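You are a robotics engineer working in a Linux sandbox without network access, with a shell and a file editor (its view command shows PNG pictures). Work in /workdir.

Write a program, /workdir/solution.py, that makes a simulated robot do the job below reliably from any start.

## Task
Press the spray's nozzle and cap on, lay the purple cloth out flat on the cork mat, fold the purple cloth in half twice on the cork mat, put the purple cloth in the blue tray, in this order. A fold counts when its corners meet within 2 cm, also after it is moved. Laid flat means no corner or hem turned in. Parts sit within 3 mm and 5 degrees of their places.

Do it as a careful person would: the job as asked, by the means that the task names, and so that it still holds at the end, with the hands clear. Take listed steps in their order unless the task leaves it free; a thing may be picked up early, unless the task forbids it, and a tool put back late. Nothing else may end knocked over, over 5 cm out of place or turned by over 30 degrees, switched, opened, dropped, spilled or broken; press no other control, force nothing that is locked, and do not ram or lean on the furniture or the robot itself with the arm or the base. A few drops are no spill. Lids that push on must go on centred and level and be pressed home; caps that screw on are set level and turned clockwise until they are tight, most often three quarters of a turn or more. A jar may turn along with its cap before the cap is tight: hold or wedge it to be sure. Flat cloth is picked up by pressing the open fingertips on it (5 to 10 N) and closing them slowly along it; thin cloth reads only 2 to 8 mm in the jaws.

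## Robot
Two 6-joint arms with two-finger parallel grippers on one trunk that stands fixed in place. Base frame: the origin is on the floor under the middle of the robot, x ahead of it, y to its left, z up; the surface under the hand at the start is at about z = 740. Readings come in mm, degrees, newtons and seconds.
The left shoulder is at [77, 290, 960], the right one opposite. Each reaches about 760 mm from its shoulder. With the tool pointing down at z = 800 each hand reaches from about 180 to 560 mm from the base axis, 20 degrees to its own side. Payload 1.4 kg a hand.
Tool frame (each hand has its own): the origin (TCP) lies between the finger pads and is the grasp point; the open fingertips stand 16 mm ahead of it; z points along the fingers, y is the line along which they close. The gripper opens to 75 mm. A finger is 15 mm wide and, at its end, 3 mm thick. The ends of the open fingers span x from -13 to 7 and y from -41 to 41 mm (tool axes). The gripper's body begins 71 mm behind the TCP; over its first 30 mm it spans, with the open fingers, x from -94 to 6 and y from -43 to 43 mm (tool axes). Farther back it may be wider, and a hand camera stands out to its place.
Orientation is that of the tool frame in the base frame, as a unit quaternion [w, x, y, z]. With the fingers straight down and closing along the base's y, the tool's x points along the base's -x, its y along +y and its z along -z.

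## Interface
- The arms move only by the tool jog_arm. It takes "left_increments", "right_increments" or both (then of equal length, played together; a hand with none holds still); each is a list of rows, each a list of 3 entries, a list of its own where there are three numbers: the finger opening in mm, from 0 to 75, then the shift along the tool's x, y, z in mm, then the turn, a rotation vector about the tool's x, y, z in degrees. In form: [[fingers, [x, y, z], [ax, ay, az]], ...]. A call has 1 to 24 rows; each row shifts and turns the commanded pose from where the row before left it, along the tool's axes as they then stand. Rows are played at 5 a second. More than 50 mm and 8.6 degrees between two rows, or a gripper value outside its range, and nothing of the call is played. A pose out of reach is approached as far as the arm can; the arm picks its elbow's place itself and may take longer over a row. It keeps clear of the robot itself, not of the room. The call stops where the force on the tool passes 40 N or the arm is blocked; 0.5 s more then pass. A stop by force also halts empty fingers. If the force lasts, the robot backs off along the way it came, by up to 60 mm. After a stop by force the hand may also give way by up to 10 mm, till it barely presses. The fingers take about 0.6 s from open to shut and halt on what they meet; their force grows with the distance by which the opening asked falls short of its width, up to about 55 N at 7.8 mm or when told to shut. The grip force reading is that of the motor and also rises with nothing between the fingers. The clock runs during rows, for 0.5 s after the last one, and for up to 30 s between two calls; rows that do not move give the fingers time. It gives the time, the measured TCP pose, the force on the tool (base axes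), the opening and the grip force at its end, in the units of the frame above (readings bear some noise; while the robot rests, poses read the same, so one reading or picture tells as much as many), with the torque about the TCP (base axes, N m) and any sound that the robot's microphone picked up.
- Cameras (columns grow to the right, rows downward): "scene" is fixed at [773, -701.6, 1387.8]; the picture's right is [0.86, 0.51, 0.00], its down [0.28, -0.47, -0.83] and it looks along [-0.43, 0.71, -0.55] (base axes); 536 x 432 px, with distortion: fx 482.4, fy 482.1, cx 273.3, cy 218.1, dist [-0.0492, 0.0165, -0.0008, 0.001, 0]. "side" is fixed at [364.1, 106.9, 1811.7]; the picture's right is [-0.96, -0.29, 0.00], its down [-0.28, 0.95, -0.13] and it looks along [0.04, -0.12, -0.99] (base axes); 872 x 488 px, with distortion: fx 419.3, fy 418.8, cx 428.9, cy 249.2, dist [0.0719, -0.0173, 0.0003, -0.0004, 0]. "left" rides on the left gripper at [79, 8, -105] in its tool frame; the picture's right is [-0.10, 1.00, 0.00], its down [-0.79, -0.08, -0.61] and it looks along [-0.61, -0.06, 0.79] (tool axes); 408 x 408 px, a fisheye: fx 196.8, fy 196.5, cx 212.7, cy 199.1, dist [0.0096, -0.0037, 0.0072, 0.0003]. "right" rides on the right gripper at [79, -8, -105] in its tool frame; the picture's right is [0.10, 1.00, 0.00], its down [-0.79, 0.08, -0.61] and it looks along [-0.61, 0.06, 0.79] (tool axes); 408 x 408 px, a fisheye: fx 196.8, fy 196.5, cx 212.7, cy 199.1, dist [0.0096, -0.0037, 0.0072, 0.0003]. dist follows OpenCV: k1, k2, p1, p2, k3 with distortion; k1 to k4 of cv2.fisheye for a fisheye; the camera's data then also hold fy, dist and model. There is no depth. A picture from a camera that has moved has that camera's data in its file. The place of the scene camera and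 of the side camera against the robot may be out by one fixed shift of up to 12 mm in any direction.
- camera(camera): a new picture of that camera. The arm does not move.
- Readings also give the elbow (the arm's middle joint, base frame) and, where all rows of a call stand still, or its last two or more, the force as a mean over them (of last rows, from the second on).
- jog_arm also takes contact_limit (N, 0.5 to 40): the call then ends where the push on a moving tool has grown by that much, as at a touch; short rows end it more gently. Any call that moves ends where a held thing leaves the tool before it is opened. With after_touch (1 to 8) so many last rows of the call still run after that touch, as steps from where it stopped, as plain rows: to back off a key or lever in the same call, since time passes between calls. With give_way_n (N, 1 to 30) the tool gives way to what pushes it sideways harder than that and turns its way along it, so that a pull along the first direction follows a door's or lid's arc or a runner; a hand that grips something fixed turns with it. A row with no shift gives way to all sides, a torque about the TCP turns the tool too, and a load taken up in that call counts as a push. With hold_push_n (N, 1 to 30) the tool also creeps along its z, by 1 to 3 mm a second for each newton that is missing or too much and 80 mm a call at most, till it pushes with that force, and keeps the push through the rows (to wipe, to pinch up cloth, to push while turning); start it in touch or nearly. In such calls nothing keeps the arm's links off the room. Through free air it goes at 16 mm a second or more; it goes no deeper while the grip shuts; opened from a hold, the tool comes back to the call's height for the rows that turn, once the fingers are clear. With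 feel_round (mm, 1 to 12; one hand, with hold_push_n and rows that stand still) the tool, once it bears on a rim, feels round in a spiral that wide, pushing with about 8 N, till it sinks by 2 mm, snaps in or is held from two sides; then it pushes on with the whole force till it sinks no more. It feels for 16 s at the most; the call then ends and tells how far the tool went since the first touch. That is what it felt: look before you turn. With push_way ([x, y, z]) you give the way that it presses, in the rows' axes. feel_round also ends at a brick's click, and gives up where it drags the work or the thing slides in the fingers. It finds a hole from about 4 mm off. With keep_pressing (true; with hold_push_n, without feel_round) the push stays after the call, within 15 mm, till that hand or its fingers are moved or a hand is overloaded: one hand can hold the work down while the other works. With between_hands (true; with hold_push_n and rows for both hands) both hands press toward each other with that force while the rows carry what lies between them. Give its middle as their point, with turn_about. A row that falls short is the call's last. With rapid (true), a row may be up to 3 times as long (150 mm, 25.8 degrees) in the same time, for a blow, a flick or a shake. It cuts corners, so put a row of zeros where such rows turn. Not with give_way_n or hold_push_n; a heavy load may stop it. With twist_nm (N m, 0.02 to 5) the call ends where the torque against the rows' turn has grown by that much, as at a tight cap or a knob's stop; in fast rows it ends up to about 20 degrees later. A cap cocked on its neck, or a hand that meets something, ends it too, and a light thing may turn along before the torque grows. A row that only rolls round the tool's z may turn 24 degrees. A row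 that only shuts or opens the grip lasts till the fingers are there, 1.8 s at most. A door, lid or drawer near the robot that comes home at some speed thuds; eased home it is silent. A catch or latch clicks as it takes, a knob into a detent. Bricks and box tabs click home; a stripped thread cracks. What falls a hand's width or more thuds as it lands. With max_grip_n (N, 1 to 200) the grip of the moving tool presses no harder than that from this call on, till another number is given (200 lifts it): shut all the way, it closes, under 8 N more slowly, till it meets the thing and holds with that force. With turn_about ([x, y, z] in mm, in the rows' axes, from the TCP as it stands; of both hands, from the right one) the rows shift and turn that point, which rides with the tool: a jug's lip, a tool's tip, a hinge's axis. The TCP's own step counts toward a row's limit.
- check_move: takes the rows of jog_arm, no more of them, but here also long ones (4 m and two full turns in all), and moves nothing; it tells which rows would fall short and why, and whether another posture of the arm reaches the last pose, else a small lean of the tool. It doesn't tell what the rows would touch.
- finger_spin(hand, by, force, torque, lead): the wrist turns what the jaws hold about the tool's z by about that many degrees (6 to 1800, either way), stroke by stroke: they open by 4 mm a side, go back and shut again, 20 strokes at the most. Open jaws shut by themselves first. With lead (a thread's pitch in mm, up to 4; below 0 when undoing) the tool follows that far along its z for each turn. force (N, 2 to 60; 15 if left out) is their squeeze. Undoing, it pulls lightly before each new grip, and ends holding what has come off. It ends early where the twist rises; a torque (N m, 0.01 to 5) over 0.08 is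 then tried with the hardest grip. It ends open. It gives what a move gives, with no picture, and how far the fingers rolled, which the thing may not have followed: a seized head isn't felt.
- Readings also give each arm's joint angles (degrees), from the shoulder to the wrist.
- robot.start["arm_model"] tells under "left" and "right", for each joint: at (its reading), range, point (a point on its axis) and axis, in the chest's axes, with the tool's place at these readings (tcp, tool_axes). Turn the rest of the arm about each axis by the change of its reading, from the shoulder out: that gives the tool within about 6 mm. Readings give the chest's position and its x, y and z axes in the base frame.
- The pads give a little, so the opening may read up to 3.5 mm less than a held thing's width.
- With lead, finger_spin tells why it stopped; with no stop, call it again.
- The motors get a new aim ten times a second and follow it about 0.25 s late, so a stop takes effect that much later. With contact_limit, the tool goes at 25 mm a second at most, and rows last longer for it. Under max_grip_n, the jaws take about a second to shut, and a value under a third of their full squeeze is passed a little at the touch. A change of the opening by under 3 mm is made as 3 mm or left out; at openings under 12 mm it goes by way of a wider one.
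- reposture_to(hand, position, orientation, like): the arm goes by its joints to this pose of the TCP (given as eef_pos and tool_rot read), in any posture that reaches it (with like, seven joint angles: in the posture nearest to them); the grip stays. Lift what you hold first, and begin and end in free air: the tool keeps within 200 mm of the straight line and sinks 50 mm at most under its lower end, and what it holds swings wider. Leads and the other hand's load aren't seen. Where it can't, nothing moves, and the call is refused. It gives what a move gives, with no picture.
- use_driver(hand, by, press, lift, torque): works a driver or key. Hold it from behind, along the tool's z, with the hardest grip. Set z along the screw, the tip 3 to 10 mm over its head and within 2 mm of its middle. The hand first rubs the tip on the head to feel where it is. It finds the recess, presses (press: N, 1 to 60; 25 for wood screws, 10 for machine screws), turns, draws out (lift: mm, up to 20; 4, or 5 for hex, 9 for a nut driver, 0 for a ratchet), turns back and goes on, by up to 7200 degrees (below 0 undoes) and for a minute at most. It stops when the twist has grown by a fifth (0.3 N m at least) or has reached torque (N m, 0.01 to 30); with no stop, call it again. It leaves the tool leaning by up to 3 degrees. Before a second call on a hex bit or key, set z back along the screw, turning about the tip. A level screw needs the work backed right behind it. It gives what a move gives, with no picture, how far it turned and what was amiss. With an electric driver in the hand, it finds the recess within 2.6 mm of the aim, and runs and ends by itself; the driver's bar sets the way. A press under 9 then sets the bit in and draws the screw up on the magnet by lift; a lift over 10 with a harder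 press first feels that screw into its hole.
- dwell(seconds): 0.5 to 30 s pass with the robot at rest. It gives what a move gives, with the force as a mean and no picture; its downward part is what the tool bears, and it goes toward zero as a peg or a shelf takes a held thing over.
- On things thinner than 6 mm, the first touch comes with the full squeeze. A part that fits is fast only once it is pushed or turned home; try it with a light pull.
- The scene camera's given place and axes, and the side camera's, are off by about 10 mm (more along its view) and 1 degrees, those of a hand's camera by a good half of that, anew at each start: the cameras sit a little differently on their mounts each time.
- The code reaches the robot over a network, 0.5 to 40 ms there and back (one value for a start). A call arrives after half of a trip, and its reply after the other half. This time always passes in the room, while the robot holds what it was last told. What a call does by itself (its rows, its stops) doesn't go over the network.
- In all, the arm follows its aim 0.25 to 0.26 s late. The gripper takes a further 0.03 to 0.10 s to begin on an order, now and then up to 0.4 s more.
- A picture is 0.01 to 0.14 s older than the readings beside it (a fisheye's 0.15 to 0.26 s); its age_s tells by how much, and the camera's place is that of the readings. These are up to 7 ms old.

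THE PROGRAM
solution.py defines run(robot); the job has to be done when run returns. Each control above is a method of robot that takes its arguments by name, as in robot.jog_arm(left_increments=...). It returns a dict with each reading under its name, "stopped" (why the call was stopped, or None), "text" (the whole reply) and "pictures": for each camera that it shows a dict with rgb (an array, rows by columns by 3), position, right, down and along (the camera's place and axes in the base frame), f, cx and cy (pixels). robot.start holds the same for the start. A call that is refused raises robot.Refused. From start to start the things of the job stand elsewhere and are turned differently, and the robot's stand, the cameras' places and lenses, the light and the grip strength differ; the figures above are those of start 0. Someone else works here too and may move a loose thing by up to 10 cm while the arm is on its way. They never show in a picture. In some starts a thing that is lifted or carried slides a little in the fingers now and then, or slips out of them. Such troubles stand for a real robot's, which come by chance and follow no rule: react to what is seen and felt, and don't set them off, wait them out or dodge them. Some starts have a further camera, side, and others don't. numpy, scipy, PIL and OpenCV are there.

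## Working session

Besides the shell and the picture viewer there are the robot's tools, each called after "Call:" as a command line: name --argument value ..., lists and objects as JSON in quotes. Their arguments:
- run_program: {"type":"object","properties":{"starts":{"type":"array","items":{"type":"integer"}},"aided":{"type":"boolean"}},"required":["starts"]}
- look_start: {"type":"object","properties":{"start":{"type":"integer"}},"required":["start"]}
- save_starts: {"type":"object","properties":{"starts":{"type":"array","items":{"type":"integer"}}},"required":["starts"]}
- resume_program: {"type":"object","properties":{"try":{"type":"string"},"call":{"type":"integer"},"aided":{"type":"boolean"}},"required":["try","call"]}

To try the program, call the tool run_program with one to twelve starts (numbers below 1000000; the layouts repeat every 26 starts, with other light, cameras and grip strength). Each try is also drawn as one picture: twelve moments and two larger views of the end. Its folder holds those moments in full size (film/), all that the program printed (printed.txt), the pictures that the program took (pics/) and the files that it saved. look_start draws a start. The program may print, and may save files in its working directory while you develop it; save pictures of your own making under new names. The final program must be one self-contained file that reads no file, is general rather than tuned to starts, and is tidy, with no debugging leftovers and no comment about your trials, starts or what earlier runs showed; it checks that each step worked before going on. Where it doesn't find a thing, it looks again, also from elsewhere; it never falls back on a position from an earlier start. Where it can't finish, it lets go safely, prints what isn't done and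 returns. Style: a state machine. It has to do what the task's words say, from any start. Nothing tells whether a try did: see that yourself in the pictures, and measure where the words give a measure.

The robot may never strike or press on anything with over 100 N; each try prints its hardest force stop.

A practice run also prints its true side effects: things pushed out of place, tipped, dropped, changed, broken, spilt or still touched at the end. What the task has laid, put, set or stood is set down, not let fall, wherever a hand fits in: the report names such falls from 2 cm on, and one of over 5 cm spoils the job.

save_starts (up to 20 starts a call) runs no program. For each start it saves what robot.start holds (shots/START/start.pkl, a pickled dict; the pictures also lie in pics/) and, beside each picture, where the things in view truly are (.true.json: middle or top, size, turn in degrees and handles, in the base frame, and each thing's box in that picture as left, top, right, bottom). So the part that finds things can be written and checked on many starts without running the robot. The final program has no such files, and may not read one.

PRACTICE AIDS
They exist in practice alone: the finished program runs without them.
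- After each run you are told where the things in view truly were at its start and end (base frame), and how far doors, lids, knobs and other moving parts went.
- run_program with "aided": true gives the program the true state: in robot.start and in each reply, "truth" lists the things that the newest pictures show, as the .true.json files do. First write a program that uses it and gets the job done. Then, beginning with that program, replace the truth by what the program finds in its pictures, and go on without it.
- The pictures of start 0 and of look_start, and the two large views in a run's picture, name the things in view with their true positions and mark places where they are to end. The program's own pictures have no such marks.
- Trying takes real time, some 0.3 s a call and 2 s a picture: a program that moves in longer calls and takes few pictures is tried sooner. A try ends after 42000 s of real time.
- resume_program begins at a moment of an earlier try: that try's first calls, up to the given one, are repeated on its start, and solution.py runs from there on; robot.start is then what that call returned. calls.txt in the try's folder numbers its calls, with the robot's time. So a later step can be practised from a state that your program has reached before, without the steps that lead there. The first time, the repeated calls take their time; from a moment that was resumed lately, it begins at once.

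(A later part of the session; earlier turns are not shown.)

```bash
cd /workdir && cat src/cloth.py src/clothsee.py
```

```text
# ---------------------------------------------------------------- handling the cloth

SHUT = 1.2


def outline_in(views, plan, z=MAT_Z + 2.0):
    """The outline of the largest patch of cloth that views show, or None."""
    round_brush = cv2.getStructuringElement(cv2.MORPH_ELLIPSE, (9, 9))
    patches = blobs(cv2.morphologyEx(cloth_map(views, plan, z).astype(np.uint8), cv2.MORPH_CLOSE, round_brush), 4000)
    return Outline(patches[0], plan, views) if patches else None


def survey(rig, aside=0.0):
    """The cloth's outline, seen from above by both hands' cameras, which follow it if it lies off the mat's middle."""
    centre = rig.mat.centre
    plan = TopMap(centre - [260.0, 400.0, 0.0], centre + [340.0, 520.0, 0.0])
    for otherwise in (150.0, -70.0, 0.0):
        poses = {arm: (vec(min(centre[0] - 90.0, 410.0), centre[1] + arm.kin.sign * 150.0 + aside, 1010.0),
                       tool_axes(aside / 6.0 - arm.kin.sign * 25.0, 22.0)) for arm in rig.arms}
        glide(rig, poses, {arm: [OPEN] for arm in rig.arms})
        found = outline_in([arm.look() for arm in rig.arms], plan)
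        better = otherwise if found is None else np.clip(found.centre[1] - centre[1], -70.0, 150.0)
        if found is not None and abs(better - aside) < 120.0:
            return found
        aside = better
    raise Failed("the cloth is not to be seen")


def pinch_postures(spots, weight, tilt=10.0):
    """Postures for the hands at spots, and their cost.

    A spot is a point for the fingertips, a direction that the jaws are to be near, and any further points to be reached."""
    costs = {arm: weight * np.abs(wrap(2.0 * (YAWS + 90.0 - heading(jaws)))) / 2.0 + 0.15 * np.abs(wrap(YAWS - outward(arm, tip)))
             + 0.7 * np.abs(TILTS - tilt) + np.maximum(TILTS - 30.0, 0.0) + sum(strain(arm, *tip_pose(point, POSTURES)) for point in further)
             for arm, (tip, jaws, *further) in spots.items()}
    return best_postures({arm: spot[0] for arm, spot in spots.items()}, dict.fromkeys(spots, POSTURES), costs, (0.0, 70.0))


def hover(rig, seen, tips, postures):
    """Bring the hands over spots of the cloth and check that it still lies as it was seen. Returns the hands' views."""
    goals = {arm: tip_pose(tips[arm] + UP * 115.0, postures[arm]) if arm in tips else home(arm)
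             for arm in rig.arms if arm not in holding(rig)}
    glide(rig, goals)
    rig.play({arm: path(arm.aimed, tip_pose(tips[arm] + UP * 70.0, postures[arm])) for arm in tips})
    views = {}
    for arm, tip in tips.items():
        if norm(tip_of(arm.pose) - tip - UP * 70.0) > 25.0:
            raise Failed(f"the {arm.side} hand did not get over the cloth")
        view = views[arm] = arm.look()
        view.origin, view.axes = arm.model.camera(arm.q)
        near = (norm(seen.plan.xy - tip[:2]) < 70.0) & (ndimage.distance_transform_edt(seen.mask) > 8.0)
        missing = np.mean(seen.plan.of(view, bare(view.image), MAT_Z + 2.0)[near] > 0.5)
        log('   hover', arm.side, yt(postures[arm]), round(float(missing), 2))
        if missing > 0.15:
            raise Failed("the cloth is not where it was seen")
    return views


def slip_row(stopped):
    """The row in which a call ended because cloth slid off a pad, or 0. While the jaws close, that does no harm."""
    match = re.search(r"row (\d+).*left the tool", stopped or "")
    return int(match[1]) if match else 0


def stroke(rig, shifts, openings, push):
    """Hand by hand, press the fingertips down and move the fingers from one opening to another while the hand shifts."""
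    for arm, shift in shifts.items():
        shares = np.r_[np.zeros(9), np.linspace(0.0, 1.0, 8), 1.0]
        while len(shares) > 1:
            point, axes = arm.aimed
            poses = [(point + shift * (share - shares[0]), axes) if share > last else None for last, share in zip(shares, shares[1:])]
            stopped = arm.play(poses, np.interp(shares[1:], (0.0, 1.0), openings),
                               hold_push_n=push, push_way=(arm.axes.T @ -UP).tolist(), max_grip_n=200.0)
            shares = shares[slip_row(stopped) or len(shares):]


def lower(rig, tips, postures, opening, height=12.0, rounds=1):
    """Bring the open fingertips to a height over spots, placed so that they land on them under a push."""
    goals = {arm: tip_pose(tips[arm] - 7.0 * at_height(postures[arm][:, 2], 0.0) + UP * height, postures[arm]) for arm in tips}
    rig.play({arm: path(arm.aimed, goals[arm], 15.0) + [None] for arm in tips}, dict.fromkeys(tips, [opening]))
    for _ in range(rounds):
        settle(rig, goals)


def pinch(rig, tips, postures, opening, shifts=None):
    """Pinch the cloth up at spots. A hand that gets nothing tries once more, pressing harder."""
    lower(rig, tips, postures, opening)
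    stroke(rig, shifts or dict.fromkeys(tips, np.zeros(3)), (opening, SHUT), 7.0)
    log('   pinch', [(arm.side[0], (tip_of(arm.pose) - tips[arm]).round(1).tolist(), arm.width, arm.force[2]) for arm in tips])
    for arm in set(tips) - set(holding(rig)):
        rise(rig, [arm], UP * 12.0)
        lower(rig, {arm: at_height(tip_of(arm.pose), MAT_Z)}, postures, opening)
        stroke(rig, {arm: np.zeros(3)}, (opening, SHUT), 10.0)
        log('   repinch', arm.side, arm.width)
    check_grip(rig, list(tips), opening)


def check_grip(rig, arms, opening):
    if set(holding(rig)) != set(arms):
        release(rig, arms, opening)
        raise Failed("the fingers did not get the cloth")


def settle(rig, goals):
    """Work off what the soft joints have left of a move."""
    fixes = {arm: (arm.aimed[0] + 0.85 * (point - arm.point), from_rotvec(0.7 * to_rotvec(axes @ arm.axes.T)) @ arm.aimed[1])
             for arm, (point, axes) in goals.items()}
    rig.play({arm: [fix, None] for arm, fix in fixes.items()})


def rise(rig, arms, by=UP * 70.0):
    rig.play({arm: path(arm.pose, (arm.point + by, arm.axes), 12.0) for arm in arms})


def release(rig, arms, opening=40.0):
    rig.play(dict.fromkeys(arms, [None] * 4), dict.fromkeys(arms, np.linspace(SHUT, opening, 5)[1:]))
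    rise(rig, arms)


def holding(rig):
    return [arm for arm in rig.arms if arm.grip == SHUT and 0.9 < arm.width < 14.0]


def waypoints(stages, step=60.0):
    """Points at most a step apart on the straight ways between stages, without the first."""
    points = []
    for a, b in zip(stages, stages[1:]):
        count = int(np.ceil(max(np.abs(b - a).max(), 1.0) / step))
        points += [a + (b - a) * k / count for k in range(1, count + 1)]
    return points


def carry(rig, ways, wishes, step=22.0):
    """Lead the cloth along ways, and check that it stays in the hands."""
    poses, cost = plan_carry({arm: arm.aimed for arm in ways}, ways, wishes, step)
    if cost > 1000.0:
        raise Failed("the hands cannot follow the way that the cloth has to go")
    stopped = rig.play(poses)
    if stopped or set(holding(rig)) != set(ways):
        raise Failed(f"the cloth was not carried all the way ({stopped or 'it left the fingers'})")


def work_place(rig):
    """Where the flat cloth's middle is to lie: all on the mat, as handy as may be, and with room between it and the bottle."""
    x, y, _ = rig.posts["bottle"][0]
    beside = min(abs(x - strip_edge(rig) + 14.0), abs(x - rig.mat.centre[0] + 110.0))
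    least = y + 128.0 + np.sqrt(max(145.0 ** 2 - beside ** 2, 95.0 ** 2))
    return rig.mat.centre + np.clip(vec(450.0, max(least, 2.0), MAT_Z) - rig.mat.centre, [-16.0, 0.0, 0.0], [16.0, 25.0, 0.0])


def strip_edge(rig):
    """How far ahead the once folded cloth's loose edges are to lie."""
    return max(rig.mat.centre[0] - 30.0, 430.0)


def drape(rig, arm):
    """Let the cloth hang from one hand and draw it across the mat, so that its lowest corner trails."""
    tip, side = tip_of(arm.aimed), arm.kin.sign
    middle = vec(min(rig.mat.centre[0], 470.0), *rig.mat.centre[1:])
    way = waypoints([tip, at_height(tip, max(tip[2], MAT_Z + 120.0)), middle + vec(0.0, side * 290.0, 340.0),
                     middle + vec(0.0, side * -50.0, 40.0), middle + vec(0.0, side * -130.0, 16.0)])
    carry(rig, {arm: way}, {arm: [tool_axes(side * -45.0, 15.0)] * len(way)}, 26.0)
    release(rig, [arm])


def fetch(rig, seen, corners, depth=24.0):
    """Take the first of some corners that a hand reaches well, and drape the cloth from it."""
    options = []
    for rank, corner in enumerate(corners):
        tip = corner.point + unit(corner.inward + unit(seen.centre - corner.point)) * depth
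        for arm in rig.arms:
            postures, cost = pinch_postures({arm: (tip, np.cross(UP, corner.inward))}, 0.3)
            options.append((cost + 40.0 * rank + 60.0 * (arm is rig.right), arm, tip, postures))
    cost, arm, tip, postures = min(options, key=lambda option: option[0])
    if cost > 1000.0:
        raise Failed("the cloth is out of reach")
    hover(rig, seen, {arm: tip}, postures)
    pinch(rig, {arm: tip}, postures, 52.0)
    drape(rig, arm)


class Span:
    """Both hands holding the cloth. A stage is the middle between them, their line's turn from the y axis and their distance."""

    def __init__(self, rig):
        self.rig = rig
        self.first = self.stage()
        self.axes = {arm: rot(2, -self.first[3]) @ arm.axes for arm in rig.arms}

    def stage(self):
        left, right = (tip_of(arm.aimed) for arm in self.rig.arms)
        return np.r_[(left + right) / 2.0, wrap(heading(left - right) - 90.0), norm((left - right)[:2])]

    def go(self, stages, step=22.0, lean=0.0):
        """Go through stages, leaning the hands about their line by the end."""
        scale = vec(1.0, 1.0, 1.0, 3.0, 1.0)
        way = [stage / scale for stage in waypoints([stage * scale for stage in [self.stage()] + stages])]
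        leans = np.linspace(0.0, lean, len(way) + 1)[1:]
        ways = {arm: [w[:3] + arm.kin.sign * w[4] / 2.0 * along(90.0 + w[3]) for w in way] for arm in self.axes}
        wishes = {arm: [rot(2, w[3]) @ rot(1, -more) @ axes for w, more in zip(way, leans)] for arm, axes in self.axes.items()}
        carry(self.rig, ways, wishes, step)

    def tension(self):
        left, right = self.rig.arms
        return float((right.force - left.force) @ unit(left.point - right.point)) / 2.0

    def stretch(self, most):
        """Draw the hands apart till the cloth is taut. Returns their distance."""
        stage, slack = self.stage(), None
        for _ in range(20):
            if stage[4] > most:
                break
            step = 4.0 if slack is not None and self.tension() > slack + 1.0 else 8.0
            out = along(90.0 + stage[3]) * step / 2.0
            self.rig.play({arm: [(arm.aimed[0] + arm.kin.sign * out, arm.aimed[1]), None, None] for arm in self.axes}, exact=True)
            stage = self.stage()
            slack = min(self.tension(), 1.5) if slack is None else slack
            if self.tension() > slack + 2.5:
                break
        log('   tension', round(self.tension(), 1), round(norm(tip_of(self.rig.left.pose) - tip_of(self.rig.right.pose))), round(stage[4]))
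        return stage[4] + PAR['ease']


def hem_cost(seen, first, second):
    """How little the outline from one corner to another looks like a whole hem with clean corners."""
    chord = second.point - first.point
    stretch = seen.stretch(first.index, first.index + (second.index - first.index) % len(seen.points))
    bend = np.abs(np.cross(stretch - first.point, unit(chord))[:, 2]).max()
    length = 0.5 * max(SIDE - 6.0 - norm(chord), 0.0) + 1.5 * max(norm(chord) - SIDE - 6.0, 0.0)
    return length + 0.6 * bend + sum(0.3 * max(90.0 - c.angle, 0.0) + 0.6 * max(c.angle - 92.0, 0.0) for c in (first, second))


def grip_spot(corner, depth):
    return corner.point + corner.inward * depth, np.cross(UP, corner.inward)


def edge_holds(rig, ends, turn, toward):
    """Holds at two corners: on the edge between them if the cloth is to be laid toward the robot, else on the edges beside it."""
    holds = {}
    for arm, corner in zip(rig.arms, ends):
        side, other = sorted(corner.sides, key=lambda side: side @ along(turn + 90.0) * arm.kin.sign, reverse=not toward)
        inset = 14.0 + PAR['depth0'] * np.tan(np.radians(np.clip(90.0 - corner.angle, 0.0, 35.0)))
        holds[arm] = Hold(corner.point, unit(other - (other @ side) * side), side, PAR['depth0'], inset, turn)
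    return holds


def choose_grips(rig, seen, corners, last, depth, by_edges):
    """The two corners to spread the cloth from, other than those held last: spots, postures and, if edges can be raked, holds."""
    pairs = [(hem_cost(seen, a, b) + PAR['again'] * all(any(norm((c.point - p)[:2]) < 65.0 for p in last) for c in (a, b)), a, b)
             for a in corners for b in corners if norm(a.point - b.point) > 150.0]
    options = []
    for unlike, *pair in sorted(pairs, key=lambda pair: pair[0])[:5]:
        for ends in (pair, pair[::-1]):
            turn = wrap(heading(ends[0].point - ends[1].point) - 90.0)
            if abs(turn) > 115.0:
                continue
            toward = (seen.centre - ends[0].point) @ along(turn) > 0.0
            spots = {arm: grip_spot(corner, depth) for arm, corner in zip(rig.arms, ends)}
            ways = [({arm: spot[0] for arm, spot in spots.items()}, *pinch_postures(spots, 0.3), None)]
            if by_edges:
                holds = edge_holds(rig, ends, turn, toward)
                ways.append((*rake_postures(holds), holds))
            for tips, postures, cost, holds in ways:
                if cost < 1000.0:
                    pinched = (12.0 + 25.0 * (seen.area > 0.8)) * by_edges + 6.0 * toward
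                    options.append((unlike + 0.06 * cost + 0.1 * abs(turn) + pinched * (holds is None), unlike, tips, postures, holds))
    return min(options, key=lambda option: option[0])[1:] if options else None


def spread(rig, seen):
    """Hang the cloth taut between both hands and lay it on the mat, the held edge leading.

    Returns the way along x that it was laid, and whether the jaws could be levelled at the end."""
    def stage(x, z):
        return vec(x, place[1], MAT_Z + z, 0.0, width)

    span, place = Span(rig), work_place(rig)
    first = span.first
    way = -np.sign((seen.centre - first[:3]) @ along(first[3]))
    end = place[0] + way * 112.0
    start = np.clip(end - way * 390.0, 240.0, 710.0)
    width = first[4]
    span.go([first + vec(0.0, 0.0, 110.0, 0.0, 0.0), stage(np.clip(first[0], 380.0, 500.0), 320.0)], 30.0)
    width = span.stretch(330.0)
    span.go([stage(start, 315.0)], 30.0)
    spy('hang')
    level = max(abs(end - start) - 275.0, 71.0)
    span.go([stage(start + way * 70.0, 240.0), stage(start + way * level, 240.0)] + [stage(end - way * back, z) for back, z in PAR['prof']])
    tips = {arm: tip_of(arm.aimed) for arm in rig.arms}
    costs = {arm: angle_between(POSTURES, span.axes[arm]) + angle_between(POSTURES, arm.axes)
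             + strain(arm, *tip_pose(tip, halfway(POSTURES, arm.axes)), spare=-5.0) for arm, tip in tips.items()}
    postures, cost = best_postures(tips, dict.fromkeys(tips, POSTURES), costs)
    log('   laid', way, first[3], first[4], width, [(yt(span.axes[a]), ytl(a.axes), yt(postures[a])) for a in tips], round(cost))
    if cost < 1000.0:
        rig.play({arm: path(arm.aimed, tip_pose(tip, postures[arm])) for arm, tip in tips.items()})
    spy('laid')
    return way, cost < 1000.0


def spread_by_edges(rig, seen, holds):
    """Spread the cloth from two raked corners. Returns where they end."""
    take(rig, seen, holds)
    signs = {arm: -np.sign(arm.axes[:, 1] @ hold.way) for arm, hold in holds.items()}
    spread(rig, seen)
    ends = [tip_of(arm.pose) for arm in holds]
    let_fall(rig, {arm: unit(at_height(arm.axes[:, 1], 0.0)) * sign for arm, sign in signs.items()}, *PAR['fall0'])
    return ends


def spread_by_pinches(rig, seen, tips, postures, opening):
    """Spread the cloth from two pinched corners, and smooth the pinches out. Returns where they end."""
    def gathered(axes, line):
        return 0.5 * opening * abs(axes[:, 1] @ line) * line

    hover(rig, seen, tips, postures)
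    line = unit(tips[rig.left] - tips[rig.right])
    pinch(rig, tips, postures, opening, {arm: -arm.kin.sign * gathered(postures[arm], line) - UP for arm in tips})
    way, level = spread(rig, seen)
    if not level:
        release(rig, rig.arms)
        return []
    stroke(rig, {arm: arm.kin.sign * gathered(arm.axes, along(90.0)) + way * gathered(arm.axes, along(0.0)) for arm in tips}, (SHUT, opening), 4.0)
    ends = [tip_of(arm.pose) for arm in tips]
    rise(rig, rig.arms)
    return ends


# ---------------------------------------------------------------- seeing the cloth

SIDE = 297.0


def purple(image):
    """How purple each pixel is, from 0 to 1."""
    red, green, blue = np.moveaxis(image / (image.sum(-1, keepdims=True) + 0.08), -1, 0)
    return np.clip(np.minimum((red + blue) / 2.0 - green, 3.0 * (np.minimum(red, blue) - green)) / 0.075, 0.0, 1.0)


def bare(image):
    """How surely each pixel shows the bench, the mat or the tray, from 0 to 1."""
    return (1.0 - purple(image)) * ((image.max(-1) > 0.55) | (image[..., 0] > 1.5 * image[..., 2] + 0.05))


class TopMap:
    """A plan of the bench at 1 mm a cell; rows run along x and columns along y."""

    def __init__(self, low, high):
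        self.low = np.asarray(low, float)[:2]
        x, y = np.meshgrid(np.arange(low[0], high[0]), np.arange(low[1], high[1]), indexing="ij")
        self.xy = np.stack([x, y], -1)

    def of(self, view, image, z):
        return view.sample(image, np.dstack([self.xy, np.full(self.xy.shape[:2], z)]))


def cloth_map(views, plan, z=MAT_Z + 2.0):
    """Cells that some view shows purple and none shows as bare bench, mat or tray."""
    cloth, ground = (np.max([plan.of(view, kind(view.image), z) for view in views], axis=0) for kind in (purple, bare))
    return (cloth > 0.5) & (ground < 0.5)


class Outline:
    """The cloth's outline on the bench, as points 1 mm apart, with its convex corners."""

    def __init__(self, mask, plan, views):
        self.mask, self.plan, self.views = mask, plan, views
        contour = max(cv2.findContours(mask.astype(np.uint8), cv2.RETR_EXTERNAL, cv2.CHAIN_APPROX_NONE)[0], key=len)
        points = ndimage.gaussian_filter1d(contour[:, 0, ::-1] + plan.low, 1.5, axis=0, mode="wrap")
        points = np.vstack([points, points[:1]])
        length = np.concatenate([[0.0], np.cumsum(norm(np.diff(points, axis=0)))])
        steps = np.arange(0.0, length[-1], 1.0)
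        self.points = np.column_stack([np.interp(steps, length, column) for column in points.T] + [0 * steps + MAT_Z])
        self.area = cv2.contourArea(contour) / SIDE ** 2
        self.centre = at_height(plan.xy[mask].mean(0), MAT_Z)
        if self.turning(20).sum() < 0:
            self.points = self.points[::-1]
        turning = self.turning(22)
        peaks = (turning == ndimage.maximum_filter1d(turning, 41, mode="wrap")) & (turning > 28.0)
        self.corners = [Corner(self, index) for index in np.flatnonzero(peaks)]

    def turning(self, reach):
        ahead = np.roll(self.points, -reach, 0) - self.points
        return wrap(heading(ahead) - heading(np.roll(ahead, reach, 0)))

    def stretch(self, first, last):
        return self.points[np.arange(first, last) % len(self.points)]


class Corner:
    """A convex corner of the outline: its point, its inner angle and the direction into the cloth."""

    def __init__(self, outline, index):
        self.index = index
        self.point = outline.points[index]
        back, ahead = outline.stretch(index - 40, index - 8)[::-1], outline.stretch(index + 8, index + 40)
        self.sides = [unit(side[16:].mean(0) - side[:16].mean(0)) for side in (back, ahead)]
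        self.angle = np.degrees(np.arccos(np.clip(self.sides[0] @ self.sides[1], -1.0, 1.0)))
        self.inward = unit(unit(back.mean(0) - self.point) + unit(ahead.mean(0) - self.point))


class Quad:
    """Four straight lines fitted to an outline. The corners run anticlockwise."""

    def __init__(self, outline):
        points = outline.points
        box = np.pad(cv2.boxPoints(cv2.minAreaRect(points[:, :2].astype(np.float32))), [(0, 0), (0, 1)], constant_values=MAT_Z)
        corners = box[np.argsort(heading(box - box.mean(0)))].astype(float)
        for _ in range(4):
            ways = np.roll(corners, -1, 0) - corners
            share = ((points[:, None] - corners) * ways).sum(-1) / norm(ways) ** 2
            off = np.cross(points[:, None] - corners, unit(ways))[..., 2]
            lines = []
            for k in range(4):
                near = (np.abs(off).argmin(1) == k) & (np.abs(share[:, k] - 0.5) < 0.42)
                slope, shift = np.polyfit(share[near, k], off[near, k], 1) if near.sum() > 20 else (0.0, 0.0)
                out = np.cross(unit(ways[k]), UP)
                lines.append((corners[k] + shift * out, ways[k] + slope * out))
            corners = np.array([p + u * np.cross(q - p, v)[2] / np.cross(u, v)[2] for (p, u), (q, v) in zip(lines[-1:] + lines, lines)])
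        self.corners, self.centre = corners, corners.mean(0)
        self.ways = np.roll(corners, -1, 0) - corners
        self.sides = norm(self.ways)
        self.gaps = norm(points[:, None] - corners).min(0)
        self.wobble = np.abs(off).min(1).max()


class Tray:
    """The blue tray: a square with a low rim."""

    HALF, FLOOR, RIM = 108.0, 744.0, 770.0

    def __init__(self, centre, yaw):
        self.centre, self.axes = at_height(centre, self.FLOOR), rot(2, yaw)

    @classmethod
    def find(cls, views, mat):
        """The tray, if the views together show all of it."""
        plan = TopMap(mat.centre - [250.0, 100.0, 0.0], mat.centre + [480.0, 620.0, 0.0])
        mask = np.zeros(plan.xy.shape[:2], bool)
        for view in views:
            red, green, blue = np.moveaxis(view.image / (view.image.sum(-1, keepdims=True) + 0.1), -1, 0)
            shown = ((green - red > 0.05) & (blue - green > 0.06)).astype(np.float32)
            mask |= (plan.of(view, shown, cls.FLOOR) > 0.5) & (plan.of(view, shown, cls.RIM) > 0.5)
        patches = blobs(mask, 5000)
        if not patches:
            return None
        centre, sides, yaw = cv2.minAreaRect(plan.xy[patches[0]].astype(np.float32))
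        log('   tray', np.array(centre) - mat.centre[:2], np.array(sides), yaw)
        return cls(centre, (yaw + 45.0) % 90.0 - 45.0) if np.abs(np.array(sides) - 2.0 * cls.HALF).max() < 22.0 else None

    def local(self, points):
        return ((points - self.centre) @ self.axes)[..., :2]
```

```bash
cd /workdir && cat src/exp_base.py src/exp_job.py src/exp_fold3.py; cat tools/dev.sh tools/tw.sh
```

```text
import random
def tc(): return np.array([world(c) for c in T('cloth')['own_corners']])
def yt(A): return int(heading(-A[:,0])),int(round(np.degrees(np.arcsin(-A[2,0]))))
def spy(tag):
    if MATTRUE[0] is None or not globals().get('SPY'): return
    W[0].rig.look('scene').tag=tag; log('   spy',tag,[(int(norm(tc()-tip_of(a.pose)).argmin()),ints(min(tc()-tip_of(a.pose),key=norm)),a.width) for a in W[0].rig.arms],ints(tc()))
LAST={}
import random
def LEAN():
    LAST['lean']=random.choice(globals().get('LEANS',[0.,25.])); return LAST['lean']
def before():
    if MATTRUE[0] is not None: LAST['before']=tc()
def px(plan,p): return tuple(np.int32(np.array(plan.xy.shape[:2])-1-(np.asarray(p)[:2]-plan.low))[::-1].tolist())
def save_top():
    im=LAST['im']; plan=LAST['plan']; c=LAST['c']
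    u,v=px(plan,c); u=int(np.clip(u,240,im.shape[1]-240)); v=int(np.clip(v,220,im.shape[0]-220))
    out=im[v-220:v+220,u-240:u+240].copy()
    cv2.putText(out,LAST['text'],(5,432),0,.7,(0,255,255),2); cv2.imwrite(LAST['file'],out)
def mark(tips,unlike,holds=None):
    for p in tips.values(): cv2.circle(LAST['im'],px(LAST['plan'],p),9,(0,255,0),2)
    LAST['text']+=f' u{unlike:.0f}'+' R'*bool(holds); save_top()
    if MATTRUE[0] is not None: log('   choose'+'R'*bool(holds),round(unlike),[(int(norm(tc()-p).argmin()),int(norm(tc()-p).min())) for p in tips.values()])
def show(o,q,tag):
    plan=o.plan; view=o.views[0]
    im=np.clip(plan.of(view,view.image,745)[::-1,::-1,::-1]*190,0,255).astype(np.uint8).copy()
    for p in o.points[::4]: cv2.circle(im,px(plan,p),0,(0,255,255),-1)
    for k in o.corners: cv2.putText(im,str(int(k.angle)),px(plan,k.point-k.inward*16),0,.55,(255,255,255),1)
    text=f'{tag} a{o.area:.2f}'
    log('   QUAD',tag,'area',round(o.area,3),'sides',q.sides,'gaps',q.gaps,'wob',round(q.wobble,1))
    if MATTRUE[0] is not None:
        C=tc(); t=T('cloth'); text+=f" o{t['lies_open']}"
        for i,p in enumerate(C):
            cv2.circle(im,px(plan,p),4,(0,0,255),-1);cv2.putText(im,f'{i}:{int(p[2]-743)}',px(plan,p+[-16,0,0]),0,.55,(0,0,255),1)
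        log('   TRUE',tag,t['lies_open'],'top',t['top_z'],'sides',norm(C-np.roll(C,-1,0)).round(),'z',(C[:,2]-743).round())
        if tag=='fold1' and 'before' in LAST:
            B=LAST['before']; far=np.argsort(-B[:,0]); prs=[(i,min(far[2:],key=lambda j:abs(B[j,1]-B[i,1]))) for i in sorted(far[:2],key=lambda i:-B[i,1])]
            LAST['m1']=max(norm(C[i]-C[j]) for i,j in prs); LAST['prs']=prs; log('   MISS1',ints(prs),[ints(C[i]-C[j]) for i,j in prs])
            text+=' m'+str([int(norm(C[i]-C[j])) for i,j in prs])
        if tag in('fold2','tray') and 'prs' in LAST:
            (a,b),(c,d)=LAST['prs']; m=int(norm(C[:,None]-C).max())
            log('   MISS2',tag,'max',m,'first',[ints(C[i]-C[j]) for i,j in LAST['prs']],'second',[ints(C[i]-C[j]) for i,j in ((c,a),(d,b))])
            text+=f' m{m}'; LAST['m2']=m
    LAST.update(im=im,plan=plan,text=text,c=o.centre,file=f'top_{NCALL[0]:04d}.png'); save_top()
    for v in o.views: v.tag='survey_'+tag
    closeups(q,tag)
PAR=dict(want1=0.,want2=0.,g3=0.,short=170.,long=30.,quarter=180.,skew=0.,taut=0,ease=-3.)
PROFS=dict(old=[(35.,30.),(0.,14.)],high=[(24.,75.),(7.,32.),(0.,12.)])
BASE=dict(jaws='t',jw=.3,depth=26.,open=44.,prof=PROFS['high'],ease=-3.)
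PAR.update(BASE)
def draw(what,good=True):
    c=random.choice; v={}
    if not globals().get('DRAW'): return
    if what=='spread':
        PAR.update(BASE)
        if good:
            v=dict(c([dict(jaws='t',depth=26.,open=44.),dict(jaws='t',depth=20.,open=36.),dict(jaws='y',depth=24.,open=38.,jw=1.),dict(jaws='r',depth=26.,open=40.,jw=1.)]),p=c(['old','high','high']),ease=c([-8.,-3.]))
            PAR['prof']=PROFS[v['p']]
    if what=='fold1': v=dict(taut=c([0,-3.]),ease=-3.,want1=c([0.,4.]))
    if what=='fold2': v=dict(skew=c([0.,8.,16.]),want2=4.)
    PAR.update(v); log('DRAW',what,v)
def ints(a): return str(np.round(a).astype(int).tolist()).replace(' ','')
def truehalves(arm,way):
    if MATTRUE[0] is None: return ''
    d=tc()-tip_of(arm.pose); return ints(d@way)+ints(d@np.cross(way,UP))
def rel(tag,arms,way,wish):
    if MATTRUE[0] is None or not globals().get('SPY'): return
    v=W[0].rig.look('scene'); v.tag=tag; d=tc()-at_height(np.mean([tip_of(a.pose) for a in arms],0),743)
    log('   ',tag,int(angle_between(arms[0].axes,wish)),'along',ints(d@way),'out',ints(d@np.cross(way,UP)),'z',ints(d[:,2]),'w',[a.width for a in arms])
def closeup(arm,point,yaw,tag):
    pts=at_height(point,787.)+45*np.stack([np.cos(np.radians(YAWS)),np.sin(np.radians(YAWS)),0*YAWS],-1)
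    cost=np.abs(wrap(YAWS-yaw))+2*np.abs(TILTS-20)+strain(arm,pts,POSTURES,(0.,60.)); k=cost.argmin()
    if cost[k]>1000: return log('   no closeup')
    other=[a for a in arm.rig.arms if a is not arm][0]
    glide(arm.rig,{arm:(pts[k]+UP*70,POSTURES[k]),other:home(other)}); arm.move(pts[k],POSTURES[k]); v=arm.look(); v.tag='close_'+tag; arm.shift(UP*70)
def closeups(q,tag):
    rig=W[0].rig
    if not globals().get('CLOSE'): return
    if tag=='fold1' and q.sides.min()<175:
        closeup(rig.left,q.corners[(q.corners@vec(1,1,0)).argmax()],-120,tag); closeup(rig.right,q.corners[(q.corners@vec(1,-1,0)).argmax()],120,tag)
    if tag=='fold2' and q.sides.max()<190:
        closeup(rig.right,q.corners[(q.corners@vec(1,-1,0)).argmax()],120,tag)
def next_variant():
    for i,v in enumerate(globals().get('VARIANTS',[])):
        try: os.mkdir(f'/tmp/var_{TAG}_{i}')
        except FileExistsError: continue
        PAR.update(v); log('VARIANT',v); return
def tag(v,t): v.tag=t
def tw(n): return world(T(n)['centre'])
def st(tag,*names):
    if MATTRUE[0] is None: return
    log('   ',tag,[(n,tw(n).round(1).tolist(),T(n).get('yaw'),T(n).get('tilt')) for n in names if any(n in k for k in W[0].truth)])
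def misalign(arm,held,bottle):
    if MATTRUE[0] is None: return
    believed=arm.point+arm.axes@held.centre-bottle.centre; true=tw(held.name)-tw('bottle')+UP*13.5
    e=true-believed; a=unit(np.cross(arm.axes[:,1],UP))
    log('   MISALIGN ahead',round(e@a,1),'side',round(e@arm.axes[:,1],1),'z',round(e[2],1),yt(arm.axes))
def print(*a): log('PRINT',*a)
def experiment(w,rig,extra):
    G=globals()
    if rig is None: job=Job(w); w.rig=job.rig; name='calibrate'
    else: job,name=extra
    name=(rig and G.get('FORCE')) or name
    state=getattr(job,name); next_variant()
    if rig is not None and getattr(job,'bottle',None) is None and not job.loose: job.bottle=Bottle(tw('bottle')-UP*13.5)
    if not hasattr(job.rig,'tray'): job.rig.tray=None
    if rig is not None: job.recheck=job.look_at_cloth if job.rig.tray else job.locate_tray
    for a in job.rig.arms: a.__dict__.setdefault('empty',SHUT)
    if G.get('SHUTS') and rig is None:
        for i in range(99):
            try: os.mkdir(f'/tmp/var_{TAG}_s{i}'); G['SHUT']=SHUTS[i%len(SHUTS)]; log('SHUT',SHUT); break
            except FileExistsError: pass
    if not hasattr(job,'seen'):
        job.seen=survey(job.rig) if not job.loose and name not in('look_at_cloth','fold_second') else None
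    now=lambda: getattr(job.rig,'reply',{'t':0})['t']
    try:
        while state and state.__name__ not in STOP and now()<G.get('TMAX',400):
            log('STATE',state.__name__,now())
            try: state=state()
            except (Failed,w.Refused) as e:
                log('FAILED',e); state=None if G.get('NOREC') else job.recover
            if state and state.__name__=='find_parts' and G.get('NOSPRAY'):
                job.loose=[]; job.bottle=Bottle(tw('bottle')-UP*13.5); state=job.locate_tray
            if state and state.__name__=='finish' and G.get('LOOP'): log('DONE',now()); job.visits={}; state=job.start_over('again',job.open_square)
            if state and G.get('LOOP') and MATTRUE[0] is not None:
                if state.__name__=='take_end' and LAST.get('m1',0)>24: state=job.start_over('miss1',job.open_strip)
                if state.__name__=='stow_cloth' and LAST.get('m2',0)>36: state=job.start_over('miss2',job.open_square)
            if state and state.__name__ in CHECK: checkpoint(state.__name__,(job,state.__name__))
    except GiveUp as e: job.stand_down(e)
    log('END',now(),job.visits)

def at_corner(hold, e=None):
    if MATTRUE[0] is None: return ''
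    C = tc(); e = hold.corner if e is None else e
    d = np.column_stack([(C - e) @ hold.way, (C - e) @ hold.side, C[:, 2] - e[2]]); return ' '.join(f'{i}:{ints(d[i])}' for i in range(4) if norm(d[i]) < 80)
def ytl(A):
    L=np.degrees(np.arcsin(A[2,1])); return yt(A)+(int(round(L)),)
def lying(tag, holds, pic=True):
    if MATTRUE[0] is None: return log('   ',tag,*[ytl(a.axes) for a in holds])
    W[0].rig.look('scene').tag = tag
    for a in holds:
        if pic and globals().get('HANDS'): a.glimpse().tag = tag
    log('   ', tag, *[f'{a.side[0]} w{a.width} {ytl(a.axes)} ' + at_corner(h) for a, h in holds.items()])
def held(tag, holds):
    if MATTRUE[0] is None: return log('   ',tag,*[ytl(a.axes) for a in holds],round(gap(*[balls(a,*a.pose) for a in W[0].rig.arms])) if W[0] else '')
    W[0].rig.look('scene').tag = tag
    log('   ', tag, *[f'{a.side[0]} w{a.width} {ytl(a.axes)} ' + at_corner(h, tip_of(a.pose)) for a, h in holds.items()])
def both(tag, arm, hold, goal, wish):
    miss=int(angle_between(arm.axes,wish))
    if MATTRUE[0] is None: return log('   ',tag,ytl(arm.axes),miss)
    W[0].rig.look('scene').tag = tag
    log('   ', tag, f'w{arm.width}', miss, at_corner(hold, tip_of(arm.pose)), '|', at_corner(goal))

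def draw(what,*a):
    if not globals().get('DRAW'): return
    v={k:random.choice(o) for k,o in DRAW.get(what,{}).items()}
    if v: PAR.update(v); log('DRAW',what,v)
PAR.update(dips=(1.3,2.4),pushes=(7.,10.),far=430.,overs=(6.,-4.),in3=26.,g3=40.,lean3=0.,fall3=(20.,0.),h3=[22,26,32,42,52,58,58,58],prof3=((110.,58.),(58.,50.),(22.,30.),(0.,14.)),hx=11.,lean1=15.,pre=20.,depth1=21.,depth2=20.,fall2=(20.,30.),
  arc2=[[(20,65,.98,-5,5,-5),(45,90,.98,-20,10,-10)],[(70,75,.98,-35,15,-15),(90,58,.98,-45,20,-15)],[(110,50,.98,-45,25,-15)],[(130,46,.98,-35,30,-15)],[(150,42,.98,-22,35,-15)],[(168,32,.99,-8,40,-15),(180,14,1.,0,40,-15)]])
def stack(tag,arm):
    if MATTRUE[0] is None: return log('   ',tag,ytl(arm.axes))
    W[0].rig.look('scene').tag=tag; C=tc(); (a,b),(c,d)=LAST['prs']; C=C[[a,b,d,c]]
    log('   ',tag,f'w{arm.width}',ytl(arm.axes),'grip',ints(C[3]-tip_of(arm.pose)),'DAB-C',*[ints(p-C[3]) for p in C[:3]],'max',int(norm(C[:,None]-C).max()))

PAR.update(how3='stroke',more2=2.,fine=(20.,36.),overs=(6.,2.))
def closeups(q,tag):
    rig=W[0].rig
    if not globals().get('CLOSE') or tag=='look': return
    todo=[]
    if tag=='fold1' and q.sides.min()<175: todo=[(vec(1,1,0),45.,55.),(vec(1,-1,0),-45.,55.)]
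    if tag in('fold2','tray') and q.sides.max()<200: todo=[(vec(1,-1,0),b,e) for b,e in ((-45.,45.),(-100.,45.),(-70.,75.))]
    for d,b,e in todo:
        p=q.corners[(q.corners@d).argmax()]
        try: v=eye_on(rig,p-10*d,b,e)
        except Failed as x: v=None
        if v is None: log('   no closeup',b,e); continue
        v.tag='close_'+tag; v.mount=(q.corners,p); w=v.origin-p; log('   closeup',tag,int(heading(w)),int(np.degrees(np.arcsin(unit(w)[2]))),int(norm(w)))
    if todo:
        glide(rig,{a:home(a) for a in rig.arms}); v=rig.look('scene'); v.tag='far_'+tag; v.mount=(q.corners,p)
PAR.update(lean2=40.,sink1=6.)
def arcs(a,b,c): return [[(20,65,a,-5,5,-5),(45,90,a,-20,10,-10)],[(70,75,b,-35,15,-15),(90,58,b,-45,20,-15)],[(110,50,c,-45,25,-15)],[(130,46,c,-35,30,-15)],[(150,42,.98,-22,35,-15)],[(168,32,.99,-8,40,-15),(180,14,1.,0,40,-15)]]
PAR.update(dips=(1.3,1.6),pushes=(7.,20.),leads=(2.,3.),slack=(0.,8.,16.),arc2=arcs(.9,.92,.95))
PAR.update(fall1=(22.,(9.,5.),24.),fall2=(18.,(11.,8.),28.),fall3=(20.,(0.,5.)))
PAR.update(rakefrom=0.,depth0=21.,again=60.,fall0=(22.,(9.,5.),20.),out2=5.,overs=(6.,4.))
def eye_on(rig, point, bearing, elevation, distance=170.0):
    """A view of a point from as near as a hand's camera gets to a bearing and an elevation, or None."""
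    options = []
    for arm in rig.arms:
        mount = arm.model.camera_mount()[0]
        for turn, more, farther in ((0, 0, 0), (-15, 0, 0), (15, 0, 0), (0, 15, 0), (0, 0, 60), (-30, 0, 40), (30, 0, 40), (0, 15, 90)):
            way = along(bearing + turn) * np.cos(np.radians(elevation + more)) + UP * np.sin(np.radians(elevation + more))
            points, sight = point + way * (distance + farther) - POSTURES @ mount, -way @ POSTURES
            cost = strain(arm, points, POSTURES, (0.0, -30.0)) + abs(turn) + more + 0.3 * farther + 0.1 * np.abs(TILTS - 20.0)
            cost += 40.0 * np.abs(sight[:, 1]) + 1000.0 * ((sight[:, 0] < -0.45) | (sight[:, 0] > 0.2) | (sight[:, 2] < 0.7))
            options.append((cost.min(), arm, points[cost.argmin()], POSTURES[cost.argmin()]))
    cost, arm, *pose = min(options, key=lambda option: option[0])
    if cost > 1000.0:
        return None
    glide(rig, {each: pose if each is arm else home(each) for each in rig.arms}, {arm: [OPEN]})
    return arm.look()

def stack(tag,arm,wish=None):
    miss='' if wish is None else int(angle_between(arm.axes,wish))
    if MATTRUE[0] is None: return log('   ',tag,ytl(arm.axes),miss)
    W[0].rig.look('scene').tag=tag; C=tc(); (a,b),(c,d)=LAST['prs']; C=C[[a,b,d,c]]
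    R=rot(2,-45.-heading(C.mean(0)-tw('cloth')))
    log('   ',tag,f'w{arm.width}',ytl(arm.axes),miss,'turn',int(heading(C.mean(0)-tw('cloth'))+45),'DAB-C',*[ints(R@(p-C[3])) for p in C[:3]],'max',int(norm(C[:,None]-C).max()))
PAR.update(lead3=3.,fall3=(16.,(0.,5.)))

LYAW,LTILT=(g.ravel() for g in np.meshgrid(np.arange(-30.,31.,10.),np.arange(50.,76.,5.)))
def low_plan(rig, point, bearings, height=27.):
    options=[]
    for arm in rig.arms:
        if arm in holding(rig): continue
        mount=arm.model.camera_mount()[0]
        for bearing in bearings:
            for turn in (0,-12,12,-24,24):
                for distance,more in ((95.,0.),(130.,0.),(170.,8.),(210.,20.)):
                    axes=tool_axes(bearing+turn+LYAW,LTILT)
                    points=at_height(point,MAT_Z+height+more)-along(bearing+turn)*distance-axes@mount
                    cost=strain(arm,points,axes,(0.,60.,120.))+2*abs(turn)+0.3*distance+0.3*np.abs(LYAW)+1000.*(points[:,2]-lowest_tip(axes)<MAT_Z+32.)
                    options.append((cost.min(),arm,points[cost.argmin()],axes[cost.argmin()],bearing+turn,distance))
    return min(options,key=lambda o:o[0])
def low_view(rig, point, bearings):
    cost,arm,p,A,b,d=low_plan(rig,point,bearings)
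    log('   low',ints(bearings),round(cost),arm.side,yt(A),b,d)
    if cost>1000: return None
    glide(rig,{each:(p+UP*120.,A) if each is arm else home(each) for each in rig.arms if each not in holding(rig)},{arm:[OPEN]})
    arm.move(p+UP*12.,A,20.); settle(rig,{arm:(p,A)})
    v=arm.glimpse(); arm.move(p+UP*120.,A)
    return v
PAR.update(out1=8.,dip2=1.6,inset2=20.,overs=(2.5,8.),out2=1.)
def closeups(q,tag):
    if not globals().get('CLOSE') or tag!='fold2' or q.sides.max()>200: return
    p=q.corners[(q.corners@vec(1,-1,0)).argmax()]
    try: v=low_view(W[0].rig,p,(45.,))
    except Failed as x: v=None
    if v is not None: v.tag='low'; v.mount=(q.corners,p)
#!/bin/bash
# usage: dev.sh "python settings"   (dev build of the state machine)
cd /workdir; (cat src/kin.py src/view.py src/calib.py src/arm.py src/plan.py src/parts.py src/spray.py src/clothsee.py src/cloth.py src/fold.py src/job.py src/main.py src/dev.py src/exp_base.py src/exp_job.py src/exp_fold3.py $EXTRA; echo "STOP=();CHECK=()"; echo "$1") > solution.py; python3 -m py_compile solution.py
#!/bin/bash
cd /workdir; for r in "$@"; do for d in runs/${r}_*; do echo $d; cut -c1-150 $d/dev.txt | grep -v -E "STATE|END|hover" | head -${N:-16}; done; done; date
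```

```bash
cd /workdir && ls runs | grep ^114; for d in runs/114_*; do echo $d; grep -E "STATE stow_cloth|before|rake w|tow w|free w|STOP|MISS2|turns|   tray|FAILED" $d/dev.txt | awk '/STATE stow_cloth/{f=1} f' | cut -c1-190 | head -14; done
```

```text
114_start11
114_start12
114_start14
114_start15
114_start17
114_start19
114_start21
114_start24
114_start4
114_start5
114_start7
114_start8
runs/114_start11
[793] STATE stow_cloth 967.9
[798]    tray [199.  329.3] [219.2 219.2] 89.64
[806]     before w40.0 (44, 12, 0)  turn 0 DAB-C [-12,2,17] [2,-3,10] [-5,16,7] max 20
[808]     rake w2.7 (44, 12, 1)  turn 0 DAB-C [-13,3,18] [0,-2,11] [-5,16,9] max 22
[808]    turns 58 [116,97,82,65,54,44,38,35,43,48,51,53,53] [[343,19,765],[375,58,765],[409,84,765],[454,113,765],[495,135,775],[542,158,791],[585,178,799],[626,200,799],[653,243,799],[680,2
[810]     tow w2.5 (-34, 14, 0) 2 turn -74 DAB-C [-14,4,19] [-2,-2,11] [-6,16,9] max 24
[812]     tow w2.5 (-47, 43, 6) 9 turn -66 DAB-C [-12,-3,15] [-6,-8,1] [-6,13,7] max 21
[814]     tow w2.5 (-43, 34, 26) 31 turn -64 DAB-C [-21,-5,6] [-9,-19,0] [-9,10,0] max 28
[817]     free w16.3 (-44, 35, 27)  turn -65 DAB-C [-21,-5,6] [-8,-18,-1] [-8,11,0] max 28
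[823]    MISS2 tray max 28 first ['[6,17,7]', '[-6,-12,0]'] second ['[14,-17,-6]', '[26,12,1]']
runs/114_start12
[730] STATE stow_cloth 907.7
[735]    tray [201.1 328.9] [218.8 218.4] 89.3
[743]     before w39.6 (37, 13, 0)  turn -3 DAB-C [-19,-5,17] [-12,-20,11] [-4,9,12] max 29
[745]     rake w5.3 (36, 12, 1)  turn -4 DAB-C [-20,-6,16] [-14,-21,10] [-5,9,12] max 31
[745]    turns 60 [109,92,76,63,52,45,40,37,45,49,52,54,55] [[358,41,765],[387,78,765],[427,114,765],[466,143,765],[514,174,773],[555,198,789],[598,223,799],[644,251,799],[670,295,799],[694,
[747]     tow w2.6 (-36, 14, 0) 2 turn -72 DAB-C [-20,-6,15] [-16,-21,7] [-5,9,11] max 32
[749]     tow w2.6 (-40, 39, 0) 0 turn -52 DAB-C [-17,-7,13] [-16,-22,6] [-5,9,11] max 33
[751]     tow w2.6 (-44, 38, 26) 31 turn -68 DAB-C [-22,-12,3] [-20,-27,-4] [-9,4,3] max 34
[754]     free w16.3 (-44, 37, 27)  turn -69 DAB-C [-20,-12,3] [-20,-28,-5] [-8,4,2] max 34
[760]    MISS2 tray max 34 first ['[14,6,8]', '[-1,-9,-2]'] second ['[19,-14,-3]', '[34,1,7]']
runs/114_start14
runs/114_start15
runs/114_start17
[731] STATE stow_cloth 890.2
[736]    tray [200.5 336.3] [219.1 219.3] 89.17
[744]     before w40.0 (44, 13, 0)  turn 3 DAB-C [1,15,13] [14,-3,5] [2,5,0] max 23
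[746]     rake w5.2 (44, 13, 1)  turn 3 DAB-C [-1,19,12] [12,0,6] [2,6,0] max 23
[746]    turns 82 [116,94,73,58,46,39,35,37,51,61,67,71,72] [[409,-42,765],[449,-6,765],[497,22,765],[543,44,765],[591,65,772],[636,85,788],[682,108,799],[723,142,799],[730,192,799],[738,242
[748]     tow w2.3 (-41, 27, -1) 2 turn -73 DAB-C [-4,19,13] [9,1,8] [2,7,0] max 23
[750]     tow w2.3 (-29, 53, 0) 2 turn -42 DAB-C [-5,10,14] [5,-5,3] [2,5,1] max 21
[752]     tow w2.3 (-41, 39, 26) 26 turn -52 DAB-C [-19,3,14] [-6,-12,9] [-7,1,1] max 23
[755]     free w15.8 (-42, 39, 28)  turn -53 DAB-C [-19,2,15] [-5,-14,6] [-6,1,2] max 24
[761]    MISS2 tray max 24 first ['[4,20,9]', '[3,-5,-2]'] second ['[10,-16,-15]', '[11,9,-4]']
runs/114_start19
[477] STATE stow_cloth 569.7
[482]    tray [200.3 328.5] [220.4 219. ] 89.28
[490]     before w39.9 (46, 12, 0)  turn 3 DAB-C [-2,-8,4] [11,-2,-2] [11,15,-2] max 27
[492]     rake w2.5 (47, 13, 1)  turn 4 DAB-C [0,-3,5] [12,1,-1] [11,15,-1] max 22
[492]    turns 58 [119,103,86,70,58,49,42,39,45,49,52,53,54] [[351,-20,765],[375,15,765],[410,48,765],[452,79,765],[490,103,777],[534,128,791],[574,150,799],[614,173,799],[641,216,799],[666,
[494]     tow w2.5 (-29, 14, -1) 2 turn -69 DAB-C [0,-2,4] [13,0,0] [12,15,0] max 20
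[496]     tow w2.5 (-45, 40, 6) 9 turn -59 DAB-C [-15,-15,1] [-8,-20,-2] [8,13,-1] max 36
[498]     tow w2.5 (-38, 38, 19) 23 turn -68 DAB-C [-22,-25,-1] [-12,-21,-3] [5,10,-2] max 43
[501]     free w15.5 (-37, 38, 18)  turn -68 DAB-C [-23,-24,-1] [-13,-21,-3] [5,11,-3] max 44
[507]    MISS2 tray max 44 first ['[-7,8,2]', '[-12,0,3]'] second ['[31,-12,1]', '[36,-4,0]']
runs/114_start21
[822] STATE stow_cloth 959.0
[827]    tray [197.  331.5] [220. 219.] 0.0
[835]     before w40.2 (41, 12, 0)  turn 0 DAB-C [-3,17,8] [-2,-7,0] [14,8,0] max 25
[837]     rake w2.0 (41, 12, 1)  turn 1 DAB-C [-3,15,7] [-2,-7,0] [14,8,0] max 23
[837]    turns 75 [113,93,76,59,48,41,36,37,49,57,63,66,67] [[395,-32,765],[432,5,765],[470,31,765],[520,58,765],[565,79,774],[608,100,789],[652,122,799],[694,154,799],[707,203,799],[719,249
[839]     tow w2.0 (-42, 27, 6) 10 turn -93 DAB-C [-5,14,8] [-5,-7,0] [15,9,0] max 24
[841]     tow w2.0 (-39, 54, 5) 10 turn -65 DAB-C [-3,1,6] [-1,-19,0] [14,8,1] max 31
[843]     tow w2.0 (98, 34, -37) 94 turn -28 DAB-C [-18,-18,5] [-19,-40,0] [7,5,1] max 51
[844] STOP jog_arm stopped in row 8 (left hand): the force on the tool passed its limit at 44 N (the readings are from after the stop); the commanded pose is now the measured one
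[846]     free w15.6 (105, 37, -43)  turn -30 DAB-C [-17,-18,5] [-19,-40,0] [6,5,1] max 51
[852]    MISS2 tray max 51 first ['[12,18,5]', '[-8,-1,-1]'] second ['[24,7,-5]', '[44,26,1]']
[852] FAILED the cloth is out of reach
runs/114_start24
runs/114_start4
runs/114_start5
runs/114_start7
runs/114_start8
```

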